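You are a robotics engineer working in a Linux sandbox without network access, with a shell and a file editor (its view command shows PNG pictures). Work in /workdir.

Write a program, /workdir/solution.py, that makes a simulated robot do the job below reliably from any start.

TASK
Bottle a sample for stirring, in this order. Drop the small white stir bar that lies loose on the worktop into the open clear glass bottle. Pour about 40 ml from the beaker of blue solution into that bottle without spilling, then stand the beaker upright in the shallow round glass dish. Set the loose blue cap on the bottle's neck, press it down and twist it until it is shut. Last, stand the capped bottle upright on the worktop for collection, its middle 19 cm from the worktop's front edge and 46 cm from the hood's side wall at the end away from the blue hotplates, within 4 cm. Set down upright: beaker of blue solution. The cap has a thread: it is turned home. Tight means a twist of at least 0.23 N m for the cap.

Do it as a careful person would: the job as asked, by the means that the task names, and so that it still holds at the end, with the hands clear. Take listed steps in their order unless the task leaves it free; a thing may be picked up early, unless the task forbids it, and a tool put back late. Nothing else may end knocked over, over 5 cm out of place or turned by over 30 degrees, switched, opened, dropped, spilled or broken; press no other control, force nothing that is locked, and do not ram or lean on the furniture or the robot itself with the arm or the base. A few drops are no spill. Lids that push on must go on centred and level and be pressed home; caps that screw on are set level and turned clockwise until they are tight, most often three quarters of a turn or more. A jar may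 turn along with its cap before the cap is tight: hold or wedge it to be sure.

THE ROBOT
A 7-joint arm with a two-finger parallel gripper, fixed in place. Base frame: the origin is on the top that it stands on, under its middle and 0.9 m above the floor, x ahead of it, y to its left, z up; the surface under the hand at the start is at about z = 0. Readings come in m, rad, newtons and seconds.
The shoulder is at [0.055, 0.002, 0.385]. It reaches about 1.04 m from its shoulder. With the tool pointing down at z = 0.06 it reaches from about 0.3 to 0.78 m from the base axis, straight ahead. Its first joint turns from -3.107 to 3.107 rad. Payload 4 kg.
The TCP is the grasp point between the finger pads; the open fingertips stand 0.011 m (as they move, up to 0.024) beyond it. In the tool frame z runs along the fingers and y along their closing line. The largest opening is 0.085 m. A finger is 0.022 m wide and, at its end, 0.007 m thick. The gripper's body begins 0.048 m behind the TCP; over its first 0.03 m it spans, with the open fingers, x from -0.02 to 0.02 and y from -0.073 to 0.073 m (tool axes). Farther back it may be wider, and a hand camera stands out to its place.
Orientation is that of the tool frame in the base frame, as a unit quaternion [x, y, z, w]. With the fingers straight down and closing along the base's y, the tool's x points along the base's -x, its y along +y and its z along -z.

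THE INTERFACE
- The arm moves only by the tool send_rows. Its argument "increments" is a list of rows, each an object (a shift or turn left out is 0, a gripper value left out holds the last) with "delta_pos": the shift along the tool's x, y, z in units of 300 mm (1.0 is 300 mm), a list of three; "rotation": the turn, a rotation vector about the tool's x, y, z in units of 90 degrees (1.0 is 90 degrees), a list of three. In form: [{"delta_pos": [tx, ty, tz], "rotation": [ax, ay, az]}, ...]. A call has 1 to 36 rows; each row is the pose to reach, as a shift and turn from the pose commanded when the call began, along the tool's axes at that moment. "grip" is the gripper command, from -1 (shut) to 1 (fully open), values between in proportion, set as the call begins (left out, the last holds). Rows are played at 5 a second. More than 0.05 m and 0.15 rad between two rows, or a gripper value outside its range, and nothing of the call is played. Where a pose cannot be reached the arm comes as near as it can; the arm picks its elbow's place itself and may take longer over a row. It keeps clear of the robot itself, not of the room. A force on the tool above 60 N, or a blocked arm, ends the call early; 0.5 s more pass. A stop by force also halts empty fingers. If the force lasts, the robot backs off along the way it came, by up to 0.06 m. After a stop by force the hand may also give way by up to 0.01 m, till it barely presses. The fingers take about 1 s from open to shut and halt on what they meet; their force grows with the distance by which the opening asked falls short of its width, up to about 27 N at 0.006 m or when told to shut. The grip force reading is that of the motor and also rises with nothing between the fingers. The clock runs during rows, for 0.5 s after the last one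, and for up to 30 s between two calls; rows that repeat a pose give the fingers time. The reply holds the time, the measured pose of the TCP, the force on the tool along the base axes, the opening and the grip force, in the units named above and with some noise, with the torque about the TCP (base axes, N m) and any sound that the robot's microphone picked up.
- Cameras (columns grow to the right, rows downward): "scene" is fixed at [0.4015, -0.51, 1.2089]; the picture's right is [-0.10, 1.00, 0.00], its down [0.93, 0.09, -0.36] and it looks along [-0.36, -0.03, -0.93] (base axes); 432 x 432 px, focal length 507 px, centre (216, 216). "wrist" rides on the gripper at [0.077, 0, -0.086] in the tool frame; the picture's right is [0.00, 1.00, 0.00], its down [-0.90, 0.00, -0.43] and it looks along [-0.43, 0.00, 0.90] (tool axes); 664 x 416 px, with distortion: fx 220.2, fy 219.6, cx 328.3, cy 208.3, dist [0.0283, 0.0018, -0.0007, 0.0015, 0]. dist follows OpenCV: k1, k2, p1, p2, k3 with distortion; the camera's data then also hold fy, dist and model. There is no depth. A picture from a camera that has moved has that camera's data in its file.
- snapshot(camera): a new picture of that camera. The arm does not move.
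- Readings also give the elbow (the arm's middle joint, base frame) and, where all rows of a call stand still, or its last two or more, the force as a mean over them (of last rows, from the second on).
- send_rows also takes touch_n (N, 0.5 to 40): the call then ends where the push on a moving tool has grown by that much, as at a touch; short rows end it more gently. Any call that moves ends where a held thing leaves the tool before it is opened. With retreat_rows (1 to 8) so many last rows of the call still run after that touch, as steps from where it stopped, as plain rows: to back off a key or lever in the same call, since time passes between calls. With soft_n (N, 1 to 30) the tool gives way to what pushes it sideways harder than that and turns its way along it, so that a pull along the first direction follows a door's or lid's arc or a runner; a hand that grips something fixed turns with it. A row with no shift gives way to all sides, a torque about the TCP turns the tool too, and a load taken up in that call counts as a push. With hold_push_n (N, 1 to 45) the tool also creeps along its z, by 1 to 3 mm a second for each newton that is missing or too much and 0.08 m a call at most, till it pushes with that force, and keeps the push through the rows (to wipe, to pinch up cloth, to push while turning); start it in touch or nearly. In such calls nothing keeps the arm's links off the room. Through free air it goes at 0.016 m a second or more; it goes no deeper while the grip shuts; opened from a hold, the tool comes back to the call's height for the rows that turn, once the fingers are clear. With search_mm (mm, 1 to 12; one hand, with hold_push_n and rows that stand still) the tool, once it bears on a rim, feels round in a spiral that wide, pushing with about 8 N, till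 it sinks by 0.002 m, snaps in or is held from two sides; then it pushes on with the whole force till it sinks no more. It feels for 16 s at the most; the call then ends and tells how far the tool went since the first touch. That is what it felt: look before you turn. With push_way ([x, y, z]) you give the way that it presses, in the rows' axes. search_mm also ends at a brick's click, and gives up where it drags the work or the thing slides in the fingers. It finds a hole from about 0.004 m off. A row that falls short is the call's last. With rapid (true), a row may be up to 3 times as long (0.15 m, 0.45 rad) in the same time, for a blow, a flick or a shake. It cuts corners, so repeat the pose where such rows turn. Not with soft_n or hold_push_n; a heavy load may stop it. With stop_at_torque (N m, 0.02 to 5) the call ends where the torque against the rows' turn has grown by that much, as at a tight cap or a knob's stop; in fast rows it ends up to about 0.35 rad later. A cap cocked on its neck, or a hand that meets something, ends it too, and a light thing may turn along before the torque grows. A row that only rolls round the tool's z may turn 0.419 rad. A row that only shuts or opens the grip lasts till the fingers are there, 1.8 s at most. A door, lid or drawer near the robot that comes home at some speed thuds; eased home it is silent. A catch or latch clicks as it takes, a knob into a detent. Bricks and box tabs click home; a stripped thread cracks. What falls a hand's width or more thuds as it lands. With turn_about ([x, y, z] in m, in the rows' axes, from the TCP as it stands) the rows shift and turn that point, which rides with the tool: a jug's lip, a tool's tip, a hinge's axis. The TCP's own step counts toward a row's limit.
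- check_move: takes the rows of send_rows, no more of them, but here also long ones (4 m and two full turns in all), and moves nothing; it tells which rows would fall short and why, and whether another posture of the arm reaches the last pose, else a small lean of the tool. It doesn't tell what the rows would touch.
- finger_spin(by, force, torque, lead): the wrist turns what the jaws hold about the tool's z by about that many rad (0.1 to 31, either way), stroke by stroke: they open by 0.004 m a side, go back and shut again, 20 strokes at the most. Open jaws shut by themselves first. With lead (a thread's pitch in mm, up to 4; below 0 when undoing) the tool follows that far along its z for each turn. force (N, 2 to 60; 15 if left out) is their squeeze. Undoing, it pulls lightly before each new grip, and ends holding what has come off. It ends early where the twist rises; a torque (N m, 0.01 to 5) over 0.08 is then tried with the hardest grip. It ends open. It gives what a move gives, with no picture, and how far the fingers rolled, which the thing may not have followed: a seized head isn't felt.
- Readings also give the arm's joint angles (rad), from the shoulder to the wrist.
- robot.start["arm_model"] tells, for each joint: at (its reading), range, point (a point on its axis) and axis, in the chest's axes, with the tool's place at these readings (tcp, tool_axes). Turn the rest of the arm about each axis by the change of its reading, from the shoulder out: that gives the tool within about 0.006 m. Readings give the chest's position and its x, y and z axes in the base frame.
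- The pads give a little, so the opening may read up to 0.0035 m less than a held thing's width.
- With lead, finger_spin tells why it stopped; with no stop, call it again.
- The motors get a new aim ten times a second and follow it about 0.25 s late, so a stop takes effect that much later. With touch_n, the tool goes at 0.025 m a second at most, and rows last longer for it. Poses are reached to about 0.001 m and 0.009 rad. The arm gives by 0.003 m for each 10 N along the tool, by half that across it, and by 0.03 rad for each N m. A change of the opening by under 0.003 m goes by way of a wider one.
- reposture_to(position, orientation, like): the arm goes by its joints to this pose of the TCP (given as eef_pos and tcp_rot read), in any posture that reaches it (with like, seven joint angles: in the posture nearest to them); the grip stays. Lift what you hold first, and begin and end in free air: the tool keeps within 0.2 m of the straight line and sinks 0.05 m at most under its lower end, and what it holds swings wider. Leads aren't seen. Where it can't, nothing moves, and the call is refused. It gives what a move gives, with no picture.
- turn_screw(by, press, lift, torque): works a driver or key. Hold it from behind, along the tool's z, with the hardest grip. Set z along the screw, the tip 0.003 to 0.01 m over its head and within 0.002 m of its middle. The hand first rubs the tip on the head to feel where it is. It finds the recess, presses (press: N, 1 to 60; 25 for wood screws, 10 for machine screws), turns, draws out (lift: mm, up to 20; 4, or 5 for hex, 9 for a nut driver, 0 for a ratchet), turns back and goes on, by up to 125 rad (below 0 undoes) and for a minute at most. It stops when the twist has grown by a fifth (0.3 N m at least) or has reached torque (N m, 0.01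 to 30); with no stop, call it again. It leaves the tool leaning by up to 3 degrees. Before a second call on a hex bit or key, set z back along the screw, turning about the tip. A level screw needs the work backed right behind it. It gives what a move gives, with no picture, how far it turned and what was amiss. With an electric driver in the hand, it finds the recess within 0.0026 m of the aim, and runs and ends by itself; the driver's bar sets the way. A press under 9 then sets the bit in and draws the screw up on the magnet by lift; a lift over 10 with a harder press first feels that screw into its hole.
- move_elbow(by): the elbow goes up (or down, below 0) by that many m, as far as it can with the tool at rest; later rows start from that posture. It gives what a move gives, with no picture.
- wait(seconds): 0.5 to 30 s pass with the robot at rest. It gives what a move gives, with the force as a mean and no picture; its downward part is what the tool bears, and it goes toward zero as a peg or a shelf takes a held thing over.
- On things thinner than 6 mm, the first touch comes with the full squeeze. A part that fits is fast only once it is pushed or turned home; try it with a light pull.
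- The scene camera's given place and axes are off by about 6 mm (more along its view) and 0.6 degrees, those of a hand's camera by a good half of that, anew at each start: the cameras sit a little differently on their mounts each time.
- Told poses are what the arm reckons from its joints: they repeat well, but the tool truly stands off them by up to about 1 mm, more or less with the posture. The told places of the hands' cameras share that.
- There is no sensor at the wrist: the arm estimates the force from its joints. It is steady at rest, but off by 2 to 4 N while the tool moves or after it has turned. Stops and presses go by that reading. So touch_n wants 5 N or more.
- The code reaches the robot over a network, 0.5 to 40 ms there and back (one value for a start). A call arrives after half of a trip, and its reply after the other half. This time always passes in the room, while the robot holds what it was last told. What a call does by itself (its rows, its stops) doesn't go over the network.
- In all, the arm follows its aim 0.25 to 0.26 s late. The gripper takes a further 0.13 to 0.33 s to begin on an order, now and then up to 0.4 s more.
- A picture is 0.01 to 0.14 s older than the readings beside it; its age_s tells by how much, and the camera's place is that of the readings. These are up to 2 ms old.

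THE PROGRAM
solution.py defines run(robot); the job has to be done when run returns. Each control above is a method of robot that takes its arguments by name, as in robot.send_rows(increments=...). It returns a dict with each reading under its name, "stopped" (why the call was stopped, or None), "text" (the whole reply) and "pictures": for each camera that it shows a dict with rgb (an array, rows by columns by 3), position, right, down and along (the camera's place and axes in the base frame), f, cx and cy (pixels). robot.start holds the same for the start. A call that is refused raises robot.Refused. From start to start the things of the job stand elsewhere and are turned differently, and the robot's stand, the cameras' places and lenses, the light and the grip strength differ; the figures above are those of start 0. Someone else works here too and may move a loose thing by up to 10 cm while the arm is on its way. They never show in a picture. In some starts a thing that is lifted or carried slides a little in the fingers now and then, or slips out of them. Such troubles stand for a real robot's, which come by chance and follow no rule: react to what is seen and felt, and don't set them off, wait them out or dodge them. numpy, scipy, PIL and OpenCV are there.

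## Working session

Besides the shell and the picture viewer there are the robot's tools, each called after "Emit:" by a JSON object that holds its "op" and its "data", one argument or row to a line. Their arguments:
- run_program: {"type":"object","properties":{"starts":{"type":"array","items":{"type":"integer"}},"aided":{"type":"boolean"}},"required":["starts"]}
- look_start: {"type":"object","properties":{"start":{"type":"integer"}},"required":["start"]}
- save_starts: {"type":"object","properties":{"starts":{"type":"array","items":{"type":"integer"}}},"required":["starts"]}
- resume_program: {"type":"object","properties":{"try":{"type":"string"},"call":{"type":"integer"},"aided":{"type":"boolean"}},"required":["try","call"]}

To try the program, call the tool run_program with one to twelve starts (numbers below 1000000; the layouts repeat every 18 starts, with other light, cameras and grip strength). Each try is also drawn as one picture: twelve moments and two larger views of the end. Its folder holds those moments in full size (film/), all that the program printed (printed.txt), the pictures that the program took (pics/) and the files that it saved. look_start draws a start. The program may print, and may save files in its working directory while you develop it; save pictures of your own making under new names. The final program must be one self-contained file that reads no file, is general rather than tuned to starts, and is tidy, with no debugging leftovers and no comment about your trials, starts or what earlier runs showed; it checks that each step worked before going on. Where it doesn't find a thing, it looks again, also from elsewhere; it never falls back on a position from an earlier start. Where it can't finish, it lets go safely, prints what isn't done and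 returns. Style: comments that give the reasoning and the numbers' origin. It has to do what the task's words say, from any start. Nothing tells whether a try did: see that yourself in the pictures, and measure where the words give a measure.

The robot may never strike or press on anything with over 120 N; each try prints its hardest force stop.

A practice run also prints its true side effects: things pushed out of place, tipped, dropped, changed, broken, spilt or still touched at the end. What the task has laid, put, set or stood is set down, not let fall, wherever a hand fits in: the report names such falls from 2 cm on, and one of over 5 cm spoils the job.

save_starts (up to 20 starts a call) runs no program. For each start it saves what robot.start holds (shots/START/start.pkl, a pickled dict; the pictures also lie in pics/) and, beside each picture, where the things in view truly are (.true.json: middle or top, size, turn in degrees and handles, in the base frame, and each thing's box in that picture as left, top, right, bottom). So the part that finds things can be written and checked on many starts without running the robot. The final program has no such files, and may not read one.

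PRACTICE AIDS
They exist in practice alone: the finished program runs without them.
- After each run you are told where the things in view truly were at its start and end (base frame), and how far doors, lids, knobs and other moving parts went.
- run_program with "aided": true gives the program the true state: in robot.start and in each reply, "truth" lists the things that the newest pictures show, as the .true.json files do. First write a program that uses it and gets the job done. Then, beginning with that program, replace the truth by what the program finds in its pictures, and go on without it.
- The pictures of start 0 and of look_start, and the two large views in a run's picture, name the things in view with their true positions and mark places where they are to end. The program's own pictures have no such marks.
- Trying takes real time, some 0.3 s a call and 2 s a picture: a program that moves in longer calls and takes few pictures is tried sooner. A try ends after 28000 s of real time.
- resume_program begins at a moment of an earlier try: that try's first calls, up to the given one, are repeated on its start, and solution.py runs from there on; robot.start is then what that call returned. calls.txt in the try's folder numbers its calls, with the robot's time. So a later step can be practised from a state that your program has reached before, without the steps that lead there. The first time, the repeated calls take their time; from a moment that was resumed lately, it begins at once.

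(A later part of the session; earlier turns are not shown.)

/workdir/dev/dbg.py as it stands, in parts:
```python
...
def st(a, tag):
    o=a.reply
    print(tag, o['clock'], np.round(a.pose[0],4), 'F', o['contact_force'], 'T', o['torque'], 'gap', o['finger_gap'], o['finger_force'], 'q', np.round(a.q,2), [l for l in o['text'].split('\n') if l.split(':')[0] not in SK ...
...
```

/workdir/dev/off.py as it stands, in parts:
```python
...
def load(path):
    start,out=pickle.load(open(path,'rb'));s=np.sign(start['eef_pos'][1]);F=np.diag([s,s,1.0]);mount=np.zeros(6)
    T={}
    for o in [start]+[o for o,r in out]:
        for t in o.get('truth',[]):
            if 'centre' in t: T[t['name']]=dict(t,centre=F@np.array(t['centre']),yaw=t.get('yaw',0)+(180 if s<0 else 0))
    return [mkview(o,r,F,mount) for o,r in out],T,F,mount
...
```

```bash
cd /workdir && cat src/p2_view.py src/p3_find.py
```

```text
# ---------------------------------------------------------------- pictures

class View:
    """A wrist picture with its camera in the hood frame. mount holds the shift (m) and
    turn (rad), in the camera's own axes, by which its told place is off; all views share it."""

    def __init__(self, picture, frame, mount, tool, gap, load=None):
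        self.rgb = picture['rgb'].astype(np.float32) + 8
        self.grey = np.log(self.rgb.mean(2))
        self.told = (frame @ np.array(picture['position']),
                     frame @ np.column_stack([picture[k] for k in ('right', 'down', 'along')]))
        self.matrix = np.array([[picture['f'], 0, picture['cx']],
                                [0, picture.get('fy', picture['f']), picture['cy']], [0, 0, 1.0]])
        self.dist = np.array(picture.get('dist', np.zeros(5)), float)
        self.mount, self.tool = mount, tool
        self.open = self.past_hand(gap, load)
        # The worktop's colour takes the camera's colour cast out of what counts as blue.
        floor = grid(-0.08, 0.14, 0.25, 1.0, 0.0, 0.01)
        colours = self.sample(self.rgb, floor)[self.sees(floor)]
        self.worktop = np.median(colours if len(colours) > 20 else self.rgb[self.open > 0], 0)
        self.white = np.log(self.rgb[..., 2])
        self.blue = np.log(self.rgb[..., 2] / self.rgb[..., 0] * self.worktop[0] / self.worktop[2])

    def camera(self, mount=None):
        mount = self.mount if mount is None else mount
        return self.told[0] + self.told[1] @ mount[:3], self.told[1] @ turn(mount[3:])

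    def project(self, p):
        position, axes = self.camera()
        x, y, depth = (axes.T @ (p - position).reshape(-1, 3).T).astype(np.float32)
        depth = np.maximum(depth, 1e-3)
        x, y = np.clip(x / depth, -3, 3), np.clip(y / depth, -3, 3)
        k1, k2, p1, p2, k3 = self.dist.tolist()
        (fx, _, cx), (_, fy, cy), _ = self.matrix.tolist()
        r = x * x + y * y
        g = 1 + r * (k1 + r * (k2 + r * k3))
        x, y = x * g + 2 * p1 * x * y + p2 * (r + 2 * x * x), y * g + p1 * (r + 2 * y * y) + 2 * p2 * x * y
        return np.stack([fx * x + cx, fy * y + cy], -1).reshape(p.shape[:-1] + (2,))

    def rays(self, pixels):
        """Directions through pixels, in the camera's axes."""
        flat = cv2.undistortPoints(np.array(pixels, float).reshape(-1, 1, 2), self.matrix, self.dist)[:, 0]
        return np.c_[flat, np.ones(len(flat))]

    def onto(self, rays, point, normal=UP, mount=None):
        """Where rays meet the plane through point."""
        position, axes = self.camera(mount)
        d = rays @ axes.T
        return position + d * ((point - position) @ normal / (d @ normal))[:, None]

    def sample(self, image, p):
        return cv2.remap(image, self.project(p), None, cv2.INTER_LINEAR, borderMode=cv2.BORDER_CONSTANT)

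    def sees(self, p):
        return self.sample(self.open, p) > 0.99

    def past_hand(self, gap, load):
        """1 where the room is in view, 0 where fingers, linkage, palm or the thing held are."""
        tip, half = finger_tip(gap), gap / 2
        parts = [[(x, y, z) for x in (-0.037, 0.037) for y in (-0.04, 0.04) for z in (-0.075, -0.068)]]
        # Pad, finger and knuckle of one side: half their width, and their corners as (y, z).
        links = [(0.011, [(half, tip), (half + 0.007, tip), (half, tip - 0.04), (half + 0.01, tip - 0.04)]),
                 (0.014, [(half + 0.008, tip - 0.02), (half + 0.004, tip - 0.05), (half + 0.03, tip - 0.046)]),
                 (0.02, [(half + 0.002, tip - 0.046), (half + 0.012, tip - 0.046), (0.008, -0.078), (0.022, -0.078)]),
                 (0.009, [(half + 0.02, tip - 0.048), (half + 0.031, tip - 0.048), (0.03, -0.078), (0.075, -0.078)])]
        parts += [[(i * width, side * y, z) for i in (-1, 1) for y, z in corners]
                  for side in (-1, 1) for width, corners in links]
        mask = np.ones(self.grey.shape, np.uint8)
        for corners in parts + ([] if load is None else [load]):
            self.blank(mask, np.array(corners) @ self.tool[1].T + self.tool[0])
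        return cv2.erode(mask, np.ones((9, 9), np.uint8)).astype(np.float32)

    def blank(self, mask, corners):
        cv2.fillConvexPoly(mask, cv2.convexHull(self.project(corners).astype(np.int32)), 0)


def grid(x0, x1, y0, y1, z, cell):
    """Points of a level plane, indexed [x, y]."""
    x, y = np.meshgrid(np.arange(x0, x1, cell), np.arange(y0, y1, cell), indexing='ij')
    return np.stack([x, y, np.full_like(x, z)], -1)


def around(centre, reach):
    return centre[0] - reach, centre[0] + reach, centre[1] - reach, centre[1] + reach


# Seen from above, a glass rim is a dark ring: its radius, its height over the worktop, the
# width of its line, and the contrast (log of brightness) that the line has at the least.
Ring = namedtuple('Ring', 'radius top width contrast')
RINGS = {'bottle': Ring(0.0170, 0.138, 0.003, 0.45),
         'beaker': Ring(0.0270, 0.077, 0.002, 0.18),
         'dish': Ring(0.0431, 0.0155, 0.001, 0.06)}
CAP_RADIUS, CAP_TOP = 0.0226, 0.027
BAR_LENGTH, BAR_RADIUS = 0.033, 0.005

Sighting = namedtuple('Sighting', 'view centre score rays angle', defaults=(None, 0.0))
ROUND = np.linspace(0, 2 * np.pi, 90, endpoint=False)


def circle(centre, radii, axes=np.eye(3)):
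    """Points round a centre, indexed [angle, radius]."""
    spokes = np.cos(ROUND)[:, None] * axes[:, 0] + np.sin(ROUND)[:, None] * axes[:, 1]
    return centre + spokes[:, None] * np.asarray(radii)[..., None]


def annulus(inner, outer, cell):
    n = int(outer / cell) + 1
    r = np.hypot(*np.mgrid[-n:n + 1, -n:n + 1]) * cell
    kernel = ((r >= inner) & (r <= outer)).astype(np.float32)
    return kernel / kernel.sum()


def masked_mean(image, seen, kernel, least=0.5):
    part = cv2.filter2D(seen, -1, kernel, borderType=cv2.BORDER_CONSTANT)
    total = cv2.filter2D(image * seen, -1, kernel, borderType=cv2.BORDER_CONSTANT)
    return np.where(part > least, total / np.maximum(part, least), np.nan)


def peaks(score, least, count, apart):
    score = np.nan_to_num(score, nan=-1)
    spots = np.argwhere((score == ndimage.maximum_filter(score, apart)) & (score > least))
    return [tuple(i) for i in sorted(spots, key=lambda i: -score[tuple(i)])[:count]]


def trace_ring(view, centre, ring, band, axes=np.eye(3)):
    """Along each spoke, the darkest line within band of the ring: its radius and its
    contrast, which is nan where the spoke is hidden."""
    pixel = np.linalg.norm(centre - view.camera()[0]) / view.matrix[0, 0]
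    width, step = max(ring.width, 1.6 * pixel), pixel / 3
    offsets = np.arange(-band - 2 * width, band + 2 * width, step)
    spokes = circle(centre, ring.radius + offsets, axes)
    grey = ndimage.uniform_filter1d(view.sample(view.grey, spokes), int(width / step) | 1, axis=1)
    flank = int(round(1.1 * width / step))
    dark = np.minimum(np.roll(grey, flank, 1), np.roll(grey, -flank, 1)) - grey
    dark[:, np.abs(offsets) > band] = -1
    contrast, place = dark.max(1), offsets[dark.argmax(1)]
    weight = np.maximum(dark - 0.5 * contrast[:, None], 0) * (np.abs(offsets - place[:, None]) < width) + 1e-9
    radii = ring.radius + (weight * offsets).sum(1) / weight.sum(1)
    return radii, np.where(view.sees(spokes).all(1), contrast, np.nan)


def fit_ring(view, centre, ring, axes=np.eye(3), band=0.004, loose=0.01, least=0.5):
    """The ring nearest to centre, or None. Its size tells its distance; loose is how far
    (m, one sigma) it may lie off the plane through centre."""
    guess, normal = centre, axes[:, 2]
    pixel = np.linalg.norm(centre - view.camera()[0]) / view.matrix[0, 0]
    noise = max(0.0004, 0.45 * pixel)
    for reach in (band, 0.002):
        radii, contrast = trace_ring(view, centre, ring, reach, axes)
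        seen, good = np.isfinite(contrast), np.nan_to_num(contrast) > 0.4 * ring.contrast
        if seen.mean() < least or good.sum() < 0.5 * seen.sum():
            return None
        rays = view.rays(view.project(circle(centre, radii[:, None], axes)[good, 0]))

        def misfit(c):
            off = np.linalg.norm(view.onto(rays, c, normal) - c, axis=1) - ring.radius
            return np.r_[off / noise, 3 * (c - guess) @ normal / loose]

        fit = optimize.least_squares(misfit, centre, loss='cauchy', x_scale=0.001, max_nfev=15)
        centre, inside = fit.x, np.abs(fit.fun[:-1]) < 2
    strength = min(1.0, np.median(contrast[seen]) / ring.contrast)
    return Sighting(view, centre, inside.sum() / seen.sum() * strength ** 2, rays[inside])


def ring_sightings(view, name, area):
    ring, cell = RINGS[name], 0.0015
    plane = grid(*area, ring.top, cell)
    seen = view.sees(plane).astype(np.float32)
    lines = cv2.morphologyEx(view.sample(view.grey, plane), cv2.MORPH_BLACKHAT, np.ones((5, 5), np.uint8))
    lines = np.minimum(lines / (1.5 * ring.contrast), 1)
    on, inner, outer = (masked_mean(lines, seen, annulus(r - 0.0015, r + 0.0015, cell))
                        for r in ring.radius + np.array([0, -0.006, 0.006]))
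    found = []
    for spot in peaks(on - (inner + outer) / 2, 0.12, 4, 9):
        sighting = fit_ring(view, plane[spot], ring)
        if sighting and sighting.score > 0.42 and abs(sighting.centre[2] - ring.top) < 0.015:
            # The known height tells the distance better than the ring's size in one picture.
            ray = (sighting.centre - view.camera()[0]) @ view.camera()[1]
            found.append(sighting._replace(centre=view.onto(ray[None], UP * ring.top)[0]))
    return found


def spout_evidence(sighting, axes=np.eye(3)):
    """For each direction, how far the beaker's rim bulges there (the spout stands out by 4.5 mm)."""
    ring = RINGS['beaker']
    radii, contrast = trace_ring(sighting.view, sighting.centre, ring._replace(radius=ring.radius + 0.002),
                                 0.004, axes)
    good = np.nan_to_num(contrast) > 0.4 * ring.contrast
    bulge = np.where(good, radii - np.median(radii[good]), 0) if good.any() else np.zeros(len(ROUND))
    return (ndimage.gaussian_filter1d(bulge, 2, mode='wrap') - ndimage.gaussian_filter1d(bulge, 12, mode='wrap'))


def blue_outline(view, centre, radii, level, axes=np.eye(3)):
    """Rays to where, going outward along each spoke, the blue ends."""
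    spokes = circle(centre, radii, axes)
    blue = view.sample(view.blue, spokes)
    edge = (blue[:, :-1] > level) & (blue[:, 1:] <= level) & (view.sees(spokes)[:, 1:])
    rows = np.flatnonzero(edge.any(1))
    last = edge.shape[1] - 1 - edge[rows, ::-1].argmax(1)
    share = (blue[rows, last] - level) / (blue[rows, last] - blue[rows, last + 1])
    points = spokes[rows, last] + share[:, None] * (spokes[rows, last + 1] - spokes[rows, last])
    return view.rays(view.project(points)) if len(rows) else np.zeros((0, 3))


def cap_sightings(view, area, top=CAP_TOP):
    """Blue patches whose outline is that of an upright cylinder of the cap's size."""
    cell = 0.002
    plane = grid(*area, top, cell)
    seen = view.sees(plane).astype(np.float32)
    blue = (view.sample(view.blue, plane) > 0.3).astype(np.float32)
    score = (masked_mean(blue, seen, annulus(0, 0.02, cell), 0.6)
             - 0.7 * masked_mean(blue, seen, annulus(0.025, 0.033, cell), 0.3))
    found = []
    for spot in peaks(ndimage.gaussian_filter(np.nan_to_num(score), 1), 0.5, 3, 15):
        rays = blue_outline(view, plane[spot], np.arange(0.012, 0.042, 0.0005), 0.33)
        if len(rays) < 45:
            continue
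        upper, lower = view.onto(rays, UP * top)[:, :2], view.onto(rays, UP * (top - 0.023))[:, :2]

        def misfit(xy):
            way = lower - upper
            share = np.clip(((xy - upper) * way).sum(1) / (way * way).sum(1), 0, 1)
            return (np.linalg.norm(upper + share[:, None] * way - xy, axis=1) - CAP_RADIUS) / 0.0007

        fit = optimize.least_squares(misfit, plane[spot][:2], loss='cauchy', x_scale=0.001, max_nfev=15)
        centre = at(fit.x, top)
        # The solution is much darker than the cap's top.
        face = np.median(view.sample(view.rgb[..., 2], circle(centre, [0.012])))
        score = (np.abs(fit.fun) < 2).mean() * min(1.0, face / view.worktop[2] / 0.75) ** 2
        if score > 0.55:
            found.append(Sighting(view, centre, score, rays))
    return found


def bar_template(angle, cell):
    """The bar from above: a bright capsule in a narrow shadow."""
    n = int(0.022 / cell)
    x, y = np.mgrid[-n:n + 1, -n:n + 1] * cell
    along, across = x * np.cos(angle) + y * np.sin(angle), y * np.cos(angle) - x * np.sin(angle)
    out = np.hypot(np.maximum(np.abs(along) - BAR_LENGTH / 2 + BAR_RADIUS, 0), across) - BAR_RADIUS
    return np.interp(out, [-0.0025, 0.0008, 0.006], [1, -0.5, 0]).astype(np.float32)


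def bar_match(view, area, cell, angles):
    """Correlation of the plane at the bar's height with the bar at each angle, indexed [angle, x, y].
    White shows best against the cream worktop in the blue channel; slow changes of light are taken out."""
    plane = grid(*area, 0.007, cell)
    white = view.sample(view.white, plane)
    white -= cv2.blur(white, (int(0.025 / cell) | 1,) * 2)
    n = int(0.022 / cell)
    match = np.array([cv2.matchTemplate(white, bar_template(a, cell), cv2.TM_CCOEFF_NORMED) for a in angles])
    return match * ndimage.minimum_filter(view.sees(plane), n + 1)[n:-n, n:-n], plane[n:-n, n:-n]


def bar_sightings(view, area):
    coarse = rad(np.arange(0, 180, 15))
    match, plane = bar_match(view, np.add(area, [-0.022, 0.022, -0.022, 0.022]), 0.002, coarse)
    found = []
    for spot in peaks(match.max(0), 0.45, 4, 15):
        angles = coarse[match[:, spot[0], spot[1]].argmax()] + rad(np.arange(-12, 13, 2))
        fine, points = bar_match(view, around(plane[spot], 0.026), 0.0005, angles)
        i, x, y = np.unravel_index(fine.argmax(), fine.shape)
        centre = points[x, y]
        # The bar is white, no duller than the bare worktop round it, and unlike a gleam
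        # along the worktop's lip it stops short at both ends.
        middle, ring = circle(centre, [0.002]), circle(centre, [0.024])
        level, bare = np.median(view.sample(view.white, middle)), np.median(view.sample(view.white, ring))
        ends = view.sample(view.white, centre + np.multiply.outer([[-0.0115, -0.0195], [0.0115, 0.0195]],
                                                                  heading(angles[i])))
        if (fine.max() > 0.5 and level > bare - 0.02 and bare > np.log(view.worktop[2]) - 0.4
                and (ends[:, 0] - ends[:, 1]).min() > 0.04 and -0.05 < np.median(view.sample(view.blue, middle)) < 0.3):
            found.append(Sighting(view, centre, min(1.0, fine.max() / 0.8) ** 2, None, angles[i]))
    return found


def sightings(view, name, area):
    if name == 'cap':
        return cap_sightings(view, area)
    if name == 'bar':
        return bar_sightings(view, area)
    found = ring_sightings(view, name, area)
    if name == 'beaker':
        # Of all beakers, the one with blue below its rim.
        found = [s for s in found if view.sample(view.blue, circle(at(s.centre, 0.02), [0.008, 0.016])).mean() > 0.15]
    return found


def agreeing(found, views, within):
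    """The sightings of the place that most views agree on; a view that shows
    the place with nothing there counts against it."""
    best, best_score = [], 0.0
    for s in found:
        group = [max(near, key=lambda t: t.score) for v in views
                 if (near := [t for t in found if t.view is v and np.linalg.norm(t.centre - s.centre) < within])]
        showing = sum(bool(v.sees(circle(s.centre, [0.03])).all()) for v in views if all(t.view is not v for t in group))
        score = sum(t.score for t in group) - 0.25 * showing
        if len(group) >= 2 and score > best_score:
            best, best_score = group, score
    return best


def calibrate(mount, groups):
    """Fits the camera's mount and the rings' centres to all sightings. The mount is known to
    about 3 mm (6 along the view) and 0.35 degrees; one sighting is worth three points of 0.3 mm."""
    centres = np.array([np.mean([s.centre for s in group], 0) for _, group in groups])

    def misfit(x):
        out = [x[:6] / [0.003, 0.003, 0.006, 0.006, 0.006, 0.006]]
        for (name, group), centre in zip(groups, x[6:].reshape(-1, 3)):
            out.append([(centre[2] - RINGS[name].top) / 0.0015])
            for s in group:
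                off = np.linalg.norm(s.view.onto(s.rays, centre, UP, x[:6]) - centre, axis=1) - RINGS[name].radius
                out.append(np.arcsinh(off / 0.0007) * 0.7 / 0.3 * np.sqrt(3 / len(off)))
        return np.concatenate(out)

    x = optimize.least_squares(misfit, np.r_[mount, centres.ravel()], x_scale=0.001, max_nfev=20).x
    mount[:] = x[:6]
    return x[6:].reshape(-1, 3)


def strongest_step(profile, width):
    """Index and size of the greatest rise from one stretch of a profile to the next."""
    mean = np.convolve(profile, np.ones(width) / width, 'valid')
    rise = np.nan_to_num(mean[width:] - mean[:-width], nan=-9)
    return rise.argmax() + width, rise.max()


def median_where_seen(view, image, plane, axis):
    seen = view.sees(plane)
    values = np.ma.median(np.ma.array(view.sample(image, plane), mask=~seen), axis).filled(np.nan)
    return np.where(seen.sum(axis) >= 12, values, np.nan)


def front_edge(views):
    """x of the step from the dull floor up to the bright worktop, or None."""
    found = []
    for view in views:
        for y in (0.3, 0.5, 0.7):
            plane = grid(-0.4, 0.0, y, y + 0.2, 0.0, 0.002)
            i, rise = strongest_step(median_where_seen(view, view.grey, plane, 1), 6)
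            if rise > 0.15:
                found.append(plane[i, 0, 0])
    if len(found) < 3 or np.median(np.abs(found - np.median(found))) > 0.01:
        return None
    # The edge is rounded, so that what shows of it ends some 5 mm short.
    return np.median(found) - 0.005


def side_wall(views, front):
    """y of the step from the cream worktop to the grey wall, or None.
    A cream bead 15 mm high runs along the wall's foot."""
    best = None, 0.04
    for view in views:
        plane = grid(front + 0.08, front + 0.28, 0.8, 1.35, 0.015, 0.002)
        i, rise = strongest_step(median_where_seen(view, view.blue, plane, 0), 15)
        if rise > best[1]:
            best = plane[0, i, 1], rise
    return best[0]
```

```bash
cd /workdir && for f in dbg e4 e5 e6 e7 tclut t4 t5 t2 fake off; do echo "#### $f"; cat dev/$f.py; done; ls runs | tail -30
```

```text
#### dbg

import os, sys, pickle, time
def find(o, name):
    for t in o.get('truth', []):
        if t['name'] == name: return t
SKIP=('clock','eef_pos','tcp_rot','contact_force','torque','finger_gap','finger_force','elbow','chest position','chest axes',"joints allow a turn about the tool's z of",'joint angles')
def st(a, tag):
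    o=a.reply
    print(tag, o['clock'], np.round(a.pose[0],4), 'F', o['contact_force'], 'T', o['torque'], 'gap', o['finger_gap'], o['finger_force'], 'q', np.round(a.q,2), [l for l in o['text'].split('\n') if l.split(':')[0] not in SKIP])
def setup(robot):
    s = np.sign(robot.start['eef_pos'][1]); F = np.diag([s, s, 1.0])
    room = Room(F); return Arm(robot, F, room), room, F
def best_posture(a, pose, rows):
    q = a.kin.postures(pose); m, _ = a.rate(q, [pose]+rows)
    w = np.array([a.joint_way(a.q, x) for x in q])
    sc = np.minimum(np.minimum(m, w+0.01), 0.035) - 0.002*np.abs(q-a.q).sum(1)
    i = np.argmax(sc); print('posture', np.round(q[i],2), m[i], w[i], m.max()); assert m[i]>0.01 and w[i]>0; return q[i]
def resume(robot, n):
    st0=pickle.load(open('/workdir/shots/%d/start.pkl'%n,'rb')); now=robot.start
    robot.start=dict(st0, **{k:v for k,v in now.items() if k not in('arm_model','chest axes','chest position')})
    s=np.sign(st0['eef_pos'][1]); F=np.diag([s,s,1.0]); room=Room(F); return Arm(robot,F,room), room, F
def snap(a, tag):
    o = a.robot.snapshot(camera='wrist'); a.last=o; pickle.dump((tag, o, a.reply), open('s_%s.pkl'%tag,'wb')); return o
def tr(a, *names):
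    print('    ', [(t['name'][:6], t['centre'], t.get('yaw'), t.get('tilt')) for t in a.last.get('truth',[]) if t['name'] in names])
#### e4
def view_pose(cam, az, lean):
    R = tool_axes(rad(az), rad(lean)); return np.array(cam)-R@[0.077,0,-0.086], R
VIEWS = [((0.0,0.42,0.35),90,15),((0.13,0.36,0.36),20,20),((-0.06,0.52,0.34),30,20),((0.16,0.58,0.36),40,20),((0.0,0.72,0.34),70,25),((0.03,0.8,0.33),100,40),((0.2,0.76,0.35),90,35),((0.24,0.66,0.37),130,30),((0.1,0.62,0.33),150,30),((0.25,0.48,0.38),165,15),((0.23,0.3,0.38),160,12),((0.1,0.42,0.33),180,25)]
def run(robot):
    a, room, F = setup(robot)
    room.things={'all':[(np.array([0.05,0.6]),0.6,0.15)]}
    out=[]
    for v in VIEWS:
        pose=view_pose(*v); t=time.time(); r=a.route(pose); print('%.3f/%d'%(r[0], len(r[1])), end=' ')
        if a.travel(pose):
            o=robot.snapshot(camera='wrist'); out.append((o, a.reply))
    print()
    pickle.dump((robot.start,out),open('survey.pkl','wb'))
#### e5
def snap(a, tag):
    o = a.robot.snapshot(camera='wrist'); a.last=o; pickle.dump((tag, o, a.reply), open('s_%s.pkl'%tag,'wb')); return o
def tr(a, *names):
    print('    ', [(t['name'][:6], t['centre'], t.get('yaw'), t.get('tilt')) for t in a.last.get('truth',[]) if t['name'] in names])
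def run(robot):
    a, room, F = setup(robot)
    T = lambda n: F@np.array(find(robot.start, n)['centre'])
    M, P = T('sample bottle'), T('long stir bar')
    room.things = {'bottle': [(M[:2], 0.035, 0.136)]}
    end = np.array([-0.0245,0,0.0205]); best=(-1,)
    for az in rad(find(robot.start,'long stir bar')['yaw'])+np.array([0,np.pi]):
        R = tool_axes(az); g = at(P+0.008*heading(az), 0.026)
        for az2 in rad([0,30,140,160,180,200]):
            R2 = tool_axes(az2, rad(60)); p = at(M,0.134)-0.004*heading(az2)-R2@end
            rows = polyline([(g+UP*0.2,R),(g,R),(g+UP*0.2,R),(p+UP*0.06,R2),(p,R2)])
            m = a.route((g+UP*0.2,R), rows)[0]
            if m>best[0]: best=(m,R,g,R2,p,rows,az2)
    m,R,g,R2,p,rows,az2=best; print(m, az2)
    assert a.travel((g+UP*0.2, R), rows)
    a.grip(0.03); a.go(g+UP*0.04); snap(a,'barpre'); a.go(g, step=0.01); st(a,'bar at'); snap(a,'barat')
    a.grip(0); st(a,'grip'); a.go(g+UP*0.2); st(a,'lift'); snap(a,'barheld'); tr(a,'long stir bar')
    a.go(p+UP*0.06,R2); snap(a,'barover'); tr(a,'long stir bar')
    a.go(p, step=0.01); snap(a,'barin'); a.grip(0.022); st(a,'drop'); snap(a,'bardrop'); tr(a,'long stir bar')
    a.go(p+UP*0.08); a.grip(0.085)
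    R=tool_axes(az2,rad(25)); assert a.travel((at(M,0.29)-R@[0.077,0,-0.086],R)); snap(a,'barcheck')
    C = np.array([0.01,0.62,0.026]); R = tool_axes(rad(180))
    o = at(M,0.138)
    assert a.travel((C+UP*0.2,R), polyline([(C+UP*0.2,R),(C,R),(C+UP*0.2,R),(at(M,0.2),R),(o,R),(o,tool_axes(rad(90))),(o,tool_axes(0))]))
    a.grip(0.07); a.go(C+UP*0.05); snap(a,'cappre'); a.go(C, step=0.01); a.grip(0); st(a,'cap'); snap(a,'capat')
    a.go(C+UP*0.18); a.go(at(M,0.19)); snap(a,'capover'); tr(a,'cap','sample bottle')
    a.go(at(M,0.17), step=0.01)
    a.go(at(M,0.13), step=0.002, touch_n=6); st(a,'touch'); snap(a,'captouch'); tr(a,'cap','sample bottle')
    a.play([a.aim]*5, hold_push_n=12, search_mm=4); st(a,'search'); tr(a,'cap','sample bottle')
    for k in range(7):
        p,R=a.aim
        a.play([(p,R@turn(UP*0.1*(i+1))) for i in range(4)], hold_push_n=20); st(a,'turn%d'%k); snap(a,'t%d'%k); tr(a,'cap','sample bottle')
#### e6
def snap(a, tag):
    o = a.robot.snapshot(camera='wrist'); a.last=o; pickle.dump((tag, o, a.reply), open('s_%s.pkl'%tag,'wb')); return o
def tr(a, *names):
    print('    ', [(t['name'][:6], t['centre'], t.get('yaw'), t.get('tilt')) for t in a.last.get('truth',[]) if t['name'] in names])
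def s2(a,tag):
    o=a.reply
    print(tag, o['clock'], np.round(a.pose[0],4), 'az %.1f'%np.degrees(np.arctan2(a.pose[1][1,0],a.pose[1][0,0])), 'F', o['contact_force'], 'T', o['torque'], 'gap', o['finger_gap'], [l for l in o['text'].split('\n') if l.split(':')[0] not in SKIP])
def run(robot):
    st0=pickle.load(open('/workdir/shots/6/start.pkl','rb')); now=robot.start; robot.start=dict(st0, **{k:v for k,v in now.items() if k not in('arm_model','chest axes','chest position')})
    F=np.eye(3); room=Room(F); a=Arm(robot,F,room)
    def regrip(back, z):
        a.grip(0.06); a.aim=a.pose; p,R=a.aim
        a.go(at(p,z), R@turn(-UP*back), swing=0.3); a.grip(0); s2(a,'regrip'); snap(a,'r'); tr(a,'cap','sample bottle')
    def tw(n, step, **kw):
        p,R=a.aim
        a.play([(p,R@turn(UP*step*(i+1))) for i in range(n)], **kw); s2(a,'turn'); snap(a,'t'); tr(a,'cap','sample bottle')
    def regrip(back, z):
        a.grip(0.06); a.go(a.aim[0]+UP*0.012); a.aim=a.pose; p,R=a.aim
        a.go(at(p,z), R@turn(-UP*back), swing=0.3); a.grip(0); s2(a,'regrip'); snap(a,'r'); tr(a,'cap','sample bottle')
    for push in (20,30,37,44,44):
        regrip(1.0,0.140)
        a.play([a.aim]*10, hold_push_n=push)
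        tw(12,0.05,hold_push_n=push)
        z=[a.read(robot.wait(seconds=0.5))['torque'][2] for k in range(4)]
        a.grip(0.06); z0=[a.read(robot.wait(seconds=0.5))['torque'][2] for k in range(2)]
        print('push',push,z,z0)
#### e7
def run(robot):
    a, room, F = resume(robot, 6)
    M, D = np.array([0.031,0.496,0]), np.array([-0.041,0.772,0])
    room.things = {'bottle': [(M[:2], 0.035, 0.136)]}
    az = rad(140); al = rad(45); R = tool_axes(az, al); h = heading(az)
    lip = R.T@(h*0.031+[0,0,0.076-0.045])
    def pose(d):
        Rt = tool_axes(az, al-rad(d))
        L = at(M, 0.136+np.interp(d, [0, 40, 50, 70], [0.09, 0.022, 0.014, 0.008])) - h*0.003
        return L-Rt@lip, Rt
    a.play([pose(d) for d in (42,44,46,47)])
    a.play([pose(d) for d in SCHED]); snap(a,'hold')
    a.play([pose(d) for d in np.arange(45, -1, -3)]); a.read(robot.wait(seconds=2)); snap(a,'back')
    RD = tool_axes(rad(100), al)
    a.go(at(D,0.2), RD, step=0.015)
    a.go(at(D,0.06), RD, step=0.015)
    a.go(at(D,0.035), RD, step=0.002, touch_n=6)
    a.grip(0.085)
    a.go(a.aim[0]-RD[:,2]*0.05+[0,0,0.05], step=0.015)
    a.go([0, 0.65, 0.25])
    a.go([M[0], M[1]-0.07, 0.2], tool_axes(rad(100), 0.45)); snap(a,'top')
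    if SIDE:
      for P,tag,az in ((M,'sideM',rad(170)),(D,'sideD',rad(20))):
        R = tool_axes(az, rad(65)); cam=at(P,0.15)-heading(az)*0.15; p=cam-R@[0.077,0,-0.086]
        if a.travel((p+UP*0.15,R), line((p+UP*0.15,R),(p,R))): a.go(p); snap(a,tag); a.go(p+UP*0.15)
SIDE=True
SCHED=[52,58,64,70]+[71]*10+[64,56,48]
#### tclut
exec(open('/workdir/dev/off.py').read())
BODY={'bottle':(0.035,0.138),'beaker':(0.032,0.077),'dish':(0.045,0.016),'cap':(0.024,0.027),'bar':(0.018,0.01)}
def clutter(views, places, front):
    cell=0.004
    x,y,z=np.mgrid[front+0.3:front+0.52:cell,0.1:1.05:cell,0.015:0.165:cell].astype(np.float32)
    p=np.stack([x,y,z],-1).reshape(-1,3)
    alive=np.full(len(p),3,np.uint8); votes=np.zeros(len(p),np.uint8); idx=np.arange(len(p))
    M=[]
    for v in views:
        lines=cv2.morphologyEx(v.grey,cv2.MORPH_BLACKHAT,np.ones((7,7),np.uint8))>0.11
        ch=np.log(v.rgb/v.worktop)
        solid=(np.ptp(ch,axis=2)>0.16)|(ch.mean(2)<-0.55)
        k=np.ones((3,3),np.uint8)
        bits=cv2.dilate(lines.astype(np.uint8),np.ones((5,5),np.uint8))+2*cv2.dilate(solid.astype(np.uint8),k)
        tells=(v.open>0).astype(np.uint8)
        for name,c in places.items():
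            r,top=BODY[name]
            pts=np.concatenate([circle(at(c,h),[r+0.004])[:,0] for h in (0,top)])
            if ((pts-v.camera()[0])@v.camera()[1][:,2]).min()>0.02:
                cv2.fillConvexPoly(tells,cv2.convexHull(v.project(pts).astype(np.int32)),0)
        M.append((bits,tells))
        u=np.round(v.project(p[idx])).astype(int)
        ins=(u>=0).all(1)&(u<bits.shape[::-1]).all(1)
        j=idx[ins]; u=u[ins]; t=tells[u[:,1],u[:,0]]>0; j=j[t]; u=u[t]
        alive[j]&=bits[u[:,1],u[:,0]]; votes[j]+=1
        idx=idx[alive[idx]>0]
    return p[idx],votes[idx],alive[idx],M
if __name__=='__main__':
    ims=[]
    for f in sys.argv[1:]:
        V,T,F,m=load(f)
        area=(-0.15,0.27,0.15,1.04); groups=[(n,agreeing([s for v in V for s in sightings(v,n,area)],V,0.012)) for n in RINGS]
        c=calibrate(m,groups); places=dict(zip(RINGS,c)); places['cap']=T['cap']['centre'] if 'cap' in T else np.array([0.01,0.62,0]); places['bar']=T['long stir bar']['centre']
        t=time.time(); p,votes,alive,M=clutter(V,places,-0.175); print(time.time()-t,np.bincount(votes))
        for least in (0,):
            q=p[votes>=least]; H=np.zeros((128,240)); np.maximum.at(H,(((q[:,0]+0.155)/0.004).round().astype(int),((q[:,1]-0.1)/0.004).round().astype(int)),q[:,2])
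            im=cv2.applyColorMap((H/0.18*255).astype(np.uint8),cv2.COLORMAP_JET); im[H==0]=255; im=cv2.resize(im,None,fx=3.2,fy=3.2,interpolation=0)
            for n,tt in T.items():
                if 'size' in tt: cv2.circle(im,(int((tt['centre'][1]-0.1)/0.003*2.4),int((tt['centre'][0]+0.155)/0.003*2.4)),int(min(tt['size'][:2])/2/0.003*2.4),(0,0,0),1)
            ims.append(im)
    while len(ims)%2: ims.append(ims[0]*0)
    cv2.imwrite('view/a.png',np.vstack([np.hstack(ims[i:i+2]) for i in range(0,len(ims),2)]))
#### t4
exec(open('/workdir/dev/off.py').read())
INNER=0.0244; RIM_IN=0.0255
def fit_circle(view, rays, centre, radius, normal=UP):
    f=optimize.least_squares(lambda c:(np.linalg.norm(view.onto(rays,c,normal)-c,axis=1)-radius)/0.0004,centre,loss='cauchy',x_scale=0.001,max_nfev=30)
    return f.x, f.fun*0.0004
def rim_edge(view, centre, axes):
    for band in (0.006,0.003,0.003):
        radii=RIM_IN+np.arange(-band,band+0.0025,0.0002)
        spokes=circle(centre,radii,axes)
        fall=ndimage.gaussian_filter1d(np.exp(view.sample(view.grey,spokes)/2),2.5,axis=1,order=1)
        rays=view.rays(view.project(spokes[np.arange(len(ROUND)),fall.argmin(1)]))
        centre,off=fit_circle(view,rays,centre,RIM_IN,axes[:,2])
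    return centre,off
def surface(view, centre, lv):
    for _ in range(2):
        rays=blue_outline(view,centre,np.arange(0.012,0.032,0.0003),lv)
        centre,off=fit_circle(view,rays,centre,INNER)
    return centre,len(rays),(np.abs(off)<0.0006).mean()
F=np.eye(3)
for run,tags in (('016_start6',['hand0','hand1','hand2','hand3','w0','w1','w2','w3']),('006_start6',['grip','lift','over','back','40','52','68']),('015_start6',['back','hold'])):
  for tag in tags:
    _,o,rep=pickle.load(open(f'runs/{run}/s_{tag}.pkl','rb')); v=mkview(o,rep,F,np.zeros(6)); v.open[:]=1
    axes=v.tool[1]@tool_axes(0,rad(45)).T
    g=v.tool[0]+axes[:,2]*0.032
    rim,off=rim_edge(v,g,axes)
    out=[]
    for lv in (0.3,0.6,0.45):
        c,n,fr=surface(v,rim-axes[:,2]*0.04,lv); out.append('%.1f'%((rim[2]-c[2])*1000))
    d=(rim-c)@axes
    e=ndimage.gaussian_filter1d(np.clip(off,-0.0005,0.004),2,mode='wrap')
    print(tag,'rim',((rim-v.tool[0])@axes*1000).round(1),(np.abs(off)<0.0006).mean().round(2),'depth',out,n,round(fr,2),'tilt',np.degrees(d[:2]/d[2]).round(1),'spout',np.degrees(wrap(ROUND[e.argmax()])).round(),(e.max()*1000).round(1))
def held(tilt, r=INNER, depth=0.073, lip=0.0):
    x=np.linspace(-r,r,400); hgt=np.clip(depth-(r+lip-x)*np.tan(tilt),0,None); return (2*np.sqrt(r*r-x*x)*hgt).sum()*(x[1]-x[0])*1e6
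for lip in (0,0.002,0.004,0.006): print(lip,[round(held(rad(t),lip=lip),1) for t in (50,53,64,71,77)])
#### t5
exec(open('/workdir/dev/off.py').read())
F=np.eye(3); ims=[]
V,T,F,m=load('runs/017_start17/survey.pkl')
for run,tag in (('009_start6','barcheck'),('009_start6','cappre'),('009_start6','capat'),('009_start6','barpre'),('009_start6','barin')):
    _,o,rep=pickle.load(open(f'runs/{run}/s_{tag}.pkl','rb')); ims.append(mkview(o,rep,F,np.zeros(6)))
ims.append(V[2]); out=[]
for v in ims:
    im=bgr(v.rgb); im[v.open==0]=im[v.open==0]*0.7+np.array([0,0,60]); out.append(cv2.resize(im[160:],None,fx=1.3,fy=1.3))
cv2.imwrite('view/a.png',np.vstack([np.hstack(out[i:i+2]) for i in (0,2,4)]))
#### t2
exec(open('/workdir/dev/off.py').read())
exec(open('/workdir/dev/dbg.py').read()); exec(open('/workdir/dev/e4.py').read())
import sys; sys.path.insert(0,'/workdir/dev')
from fake import Fake
S=types.SimpleNamespace(**globals())
os.chdir('/tmp')
for n in (0,6): print(n,end=': '); run(Fake(S,n))
#### fake
"""Kinematic stand-in for the robot, to check plans offline."""
import numpy as np, pickle
from scipy.spatial.transform import Rotation
class Fake:
    class Refused(Exception): pass
    def __init__(s, S, n):
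        s.S=S; s.start=pickle.load(open(f'/workdir/shots/{n}/start.pkl','rb')); s.k=S.Kinematics(s.start,np.eye(3)); s.q=np.array(s.start['joint angles']); s.gap=0.085; s.t=0
    def rep(s):
        p,r,_,_=s.k.forward(s.q[None])
        return {'stopped':None,'text':'','clock':s.t,'eef_pos':p[0].tolist(),'tcp_rot':Rotation.from_matrix(r[0]).as_quat().tolist(),'joint angles':s.q.tolist(),'finger_gap':s.gap,'finger_force':0,'contact_force':[0,0,0],'torque':[0,0,0]}
    def send_rows(s, increments, **kw):
        p,r,_,_=s.k.forward(s.q[None]); p,r=p[0],r[0]
        for i in increments:
            s.q=s.k.step(s.q[None],(p+r@np.array(i['delta_pos'])*0.3, r@Rotation.from_rotvec(np.array(i['rotation'])*np.pi/2).as_matrix()),3)[0][0]; s.t+=0.2
        return s.rep()
    def reposture_to(s, position, orientation, like): s.q=np.array(like); s.t+=4; return s.rep()
    def snapshot(s, camera): return {}
#### off
import sys,pickle,glob,time,json,os,types
import numpy as np, cv2
np.set_printoptions(precision=4,suppress=True,linewidth=160)
src=''.join(open(f).read() for f in sorted(glob.glob('/workdir/src/p*.py')))
exec(compile(src,'solution_all','exec'))
def mkview(o,rep,F,mount):
    tool=(F@np.array(rep['eef_pos']),F@Rotation.from_quat(rep['tcp_rot']).as_matrix())
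    return View(o['pictures']['wrist'],F,mount,tool,rep['finger_gap'])
def load(path):
    start,out=pickle.load(open(path,'rb'));s=np.sign(start['eef_pos'][1]);F=np.diag([s,s,1.0]);mount=np.zeros(6)
    T={}
    for o in [start]+[o for o,r in out]:
        for t in o.get('truth',[]):
            if 'centre' in t: T[t['name']]=dict(t,centre=F@np.array(t['centre']),yaw=t.get('yaw',0)+(180 if s<0 else 0))
    return [mkview(o,r,F,mount) for o,r in out],T,F,mount
def bgr(x): return np.clip(x[...,::-1]-8,0,255).astype(np.uint8)
002_start0
003_start0
004_start0
005_start0
006_start6
007_start12
007_start14
007_start15
007_start3
007_start5
007_start7
008_start6
009_start6
010_start6
011_start6
012_start6
013_start6
014_start6
015_start6
016_start6
017_start1
017_start16
017_start17
017_start3
017_start4
017_start9
```

View /workdir/start0/pics/000_scene.png

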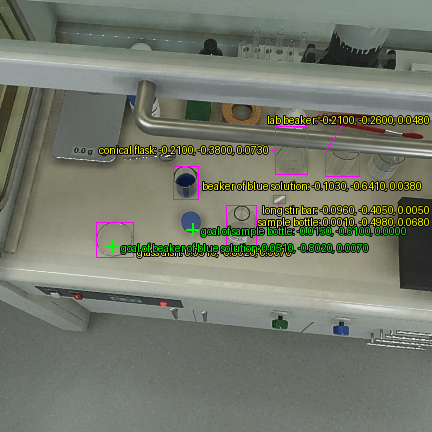

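```bash
cd /workdir && ls runs/017_start3 runs/017_start3/pics | head -50; cat dev/mont.py; python3 - <<'E'
import json,pickle,numpy as np,glob
for n in range(18):
    try: st=pickle.load(open(f'shots/{n}/start.pkl','rb'))
    except Exception as e: print(n,'none'); continue
    s=np.sign(st['eef_pos'][1])
    T={}
    for f in glob.glob(f'shots/{n}/pics/*.true.json')+glob.glob(f'shots/{n}/*.true.json'):
        d=json.load(open(f))
        L=d if isinstance(d,list) else d.get('things',d)
        for t in L:
            if 'centre' in t: T[t['name']]=t
    print(n,int(s),np.round(np.array(st['eef_pos'])*[s,s,1],2),' | '.join('%s %.3f %.3f'%(k[:12],v['centre'][0]*s,v['centre'][1]*s) for k,v in T.items()))
E
```

```text
runs/017_start3:
calls.txt
film
film.png
pics
printed.txt
solution.py
survey.pkl

runs/017_start3/pics:
000_scene.json
000_scene.png
000_wrist.json
000_wrist.png
004_wrist.json
004_wrist.png
008_wrist.json
008_wrist.png
011_wrist.json
011_wrist.png
014_wrist.json
014_wrist.png
016_wrist.json
016_wrist.png
018_wrist.json
018_wrist.png
021_wrist.json
021_wrist.png
023_wrist.json
023_wrist.png
025_wrist.json
025_wrist.png
029_wrist.json
029_wrist.png
031_wrist.json
031_wrist.png
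034_wrist.json
034_wrist.png
import sys,cv2,numpy as np
# usage: mont.py out cols scale [crop x0,y0,x1,y1 | -] files...
out,cols,sc,crop=sys.argv[1],int(sys.argv[2]),float(sys.argv[3]),sys.argv[4]
ims=[]
for f in sys.argv[5:]:
    i=cv2.imread(f)
    if crop!='-':
        x0,y0,x1,y1=map(int,crop.split(',')); i=i[y0:y1,x0:x1]
    i=cv2.resize(i,None,fx=sc,fy=sc,interpolation=cv2.INTER_CUBIC if sc>1 else cv2.INTER_AREA)
    p=f.split('/'); cv2.putText(i,(p[1][:14]+' ' if len(p)>2 else '')+p[-1][:7],(3,14),0,0.45,(0,0,255),1); ims.append(i)
H=max(i.shape[0] for i in ims);W=max(i.shape[1] for i in ims)
ims=[cv2.copyMakeBorder(i,0,H-i.shape[0],0,W-i.shape[1],0) for i in ims]
while len(ims)%cols: ims.append(ims[0]*0)
cv2.imwrite(out,np.vstack([np.hstack(ims[r:r+cols]) for r in range(0,len(ims),cols)]))
0 -1 [0.12 0.36 0.46] long stir ba 0.096 0.405 | sample bottl -0.001 0.498 | beaker of bl 0.103 0.641 | glass dish -0.051 0.802 | conical flas 0.210 0.380 | lab beaker 0.210 0.260
1 1 [0.32 0.33 0.46] long stir ba -0.082 0.492 | sample bottl -0.009 0.526 | beaker of bl 0.111 0.511 | glass dish 0.031 0.893 | measuring cy 0.470 0.270 | test tube 0.454 0.529 | conical flas 0.210 0.380 | small funnel 0.330 0.380 | lab beaker 0.210 0.260
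2 none
3 1 [-0.    0.38  0.42] long stir ba 0.136 0.348 | sample bottl 0.021 0.503 | beaker of bl -0.077 0.494 | glass dish 0.007 0.870 | conical flas 0.210 0.380 | lab beaker 0.210 0.260
4 1 [-0.08  0.37  0.42] long stir ba -0.010 0.355 | sample bottl 0.022 0.483 | beaker of bl 0.055 0.814 | glass dish -0.061 0.796
5 -1 [-0.25  0.38  0.43] long stir ba -0.039 0.286 | sample bottl -0.009 0.490 | beaker of bl 0.097 0.801 | glass dish -0.030 0.797
6 1 [0.17 0.34 0.46] long stir ba -0.037 0.408 | sample bottl 0.031 0.496 | beaker of bl 0.058 0.720 | glass dish -0.041 0.772 | conical flas 0.210 0.380 | lab beaker 0.210 0.260
7 1 [0.02 0.38 0.47] long stir ba -0.101 0.559 | sample bottl 0.032 0.562 | beaker of bl 0.002 0.781 | glass dish -0.047 0.899
8 1 [-0.05  0.37  0.42] long stir ba 0.000 0.289 | sample bottl 0.031 0.510 | beaker of bl -0.046 0.715 | glass dish 0.057 0.827
9 1 [0.24 0.39 0.38] long stir ba -0.042 0.430 | sample bottl 0.004 0.521 | beaker of bl 0.101 0.506 | glass dish 0.038 0.781 | conical flas 0.210 0.380 | small funnel 0.330 0.380 | lab beaker 0.210 0.260 | test tube 0.454 0.529 | measuring cy 0.470 0.270 | bottle cap 0.450 0.615
10 1 [0.04 0.46 0.42] long stir ba -0.025 0.327 | sample bottl -0.013 0.495 | beaker of bl 0.129 0.615 | glass dish 0.078 0.809 | conical flas 0.210 0.380 | cap 0.010 0.620
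11 -1 [-0.3   0.35  0.42] long stir ba -0.080 0.426 | sample bottl 0.007 0.512 | beaker of bl -0.079 0.707 | glass dish 0.036 0.869
12 -1 [0.12 0.36 0.46] long stir ba -0.091 0.365 | sample bottl -0.013 0.538 | beaker of bl -0.076 0.695 | glass dish -0.073 0.817 | conical flas 0.210 0.380 | lab beaker 0.210 0.260
13 1 [0.16 0.43 0.38] long stir ba 0.111 0.312 | sample bottl 0.021 0.515 | beaker of bl 0.045 0.415 | glass dish 0.017 0.859 | conical flas 0.210 0.380 | lab beaker 0.210 0.260 | small funnel 0.330 0.380 | cork ring 0.335 0.520 | test tube 0.454 0.529 | bottle cap 0.450 0.615 | cap 0.010 0.620 | beaker of wa 0.210 0.150
14 1 [-0.15  0.34  0.44] long stir ba 0.130 0.560 | sample bottl 0.024 0.490 | beaker of bl -0.042 0.732 | glass dish 0.034 0.901
15 -1 [-0.29  0.36  0.45] sample bottl -0.011 0.524 | beaker of bl -0.086 0.653 | glass dish -0.061 0.772
16 1 [0.18 0.42 0.38] long stir ba 0.041 0.433 | sample bottl 0.017 0.561 | beaker of bl 0.134 0.595 | glass dish -0.002 0.838 | conical flas 0.210 0.430 | lab beaker 0.210 0.310 | small funnel 0.330 0.430 | test tube 0.454 0.579 | beaker of wa 0.210 0.200 | measuring cy 0.470 0.320 | cork ring 0.335 0.570
17 1 [0.11 0.36 0.47] long stir ba 0.036 0.258 | sample bottl 0.018 0.548 | beaker of bl 0.116 0.580 | glass dish 0.003 0.735 | conical flas 0.210 0.380 | lab beaker 0.210 0.260
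```

```bash
cd /workdir && python3 dev/mont.py view/a.png 3 0.75 - $(ls runs/017_start3/pics/0[0-9][0-9]_wrist.png | tail -12)
```

```text
(no output)
```

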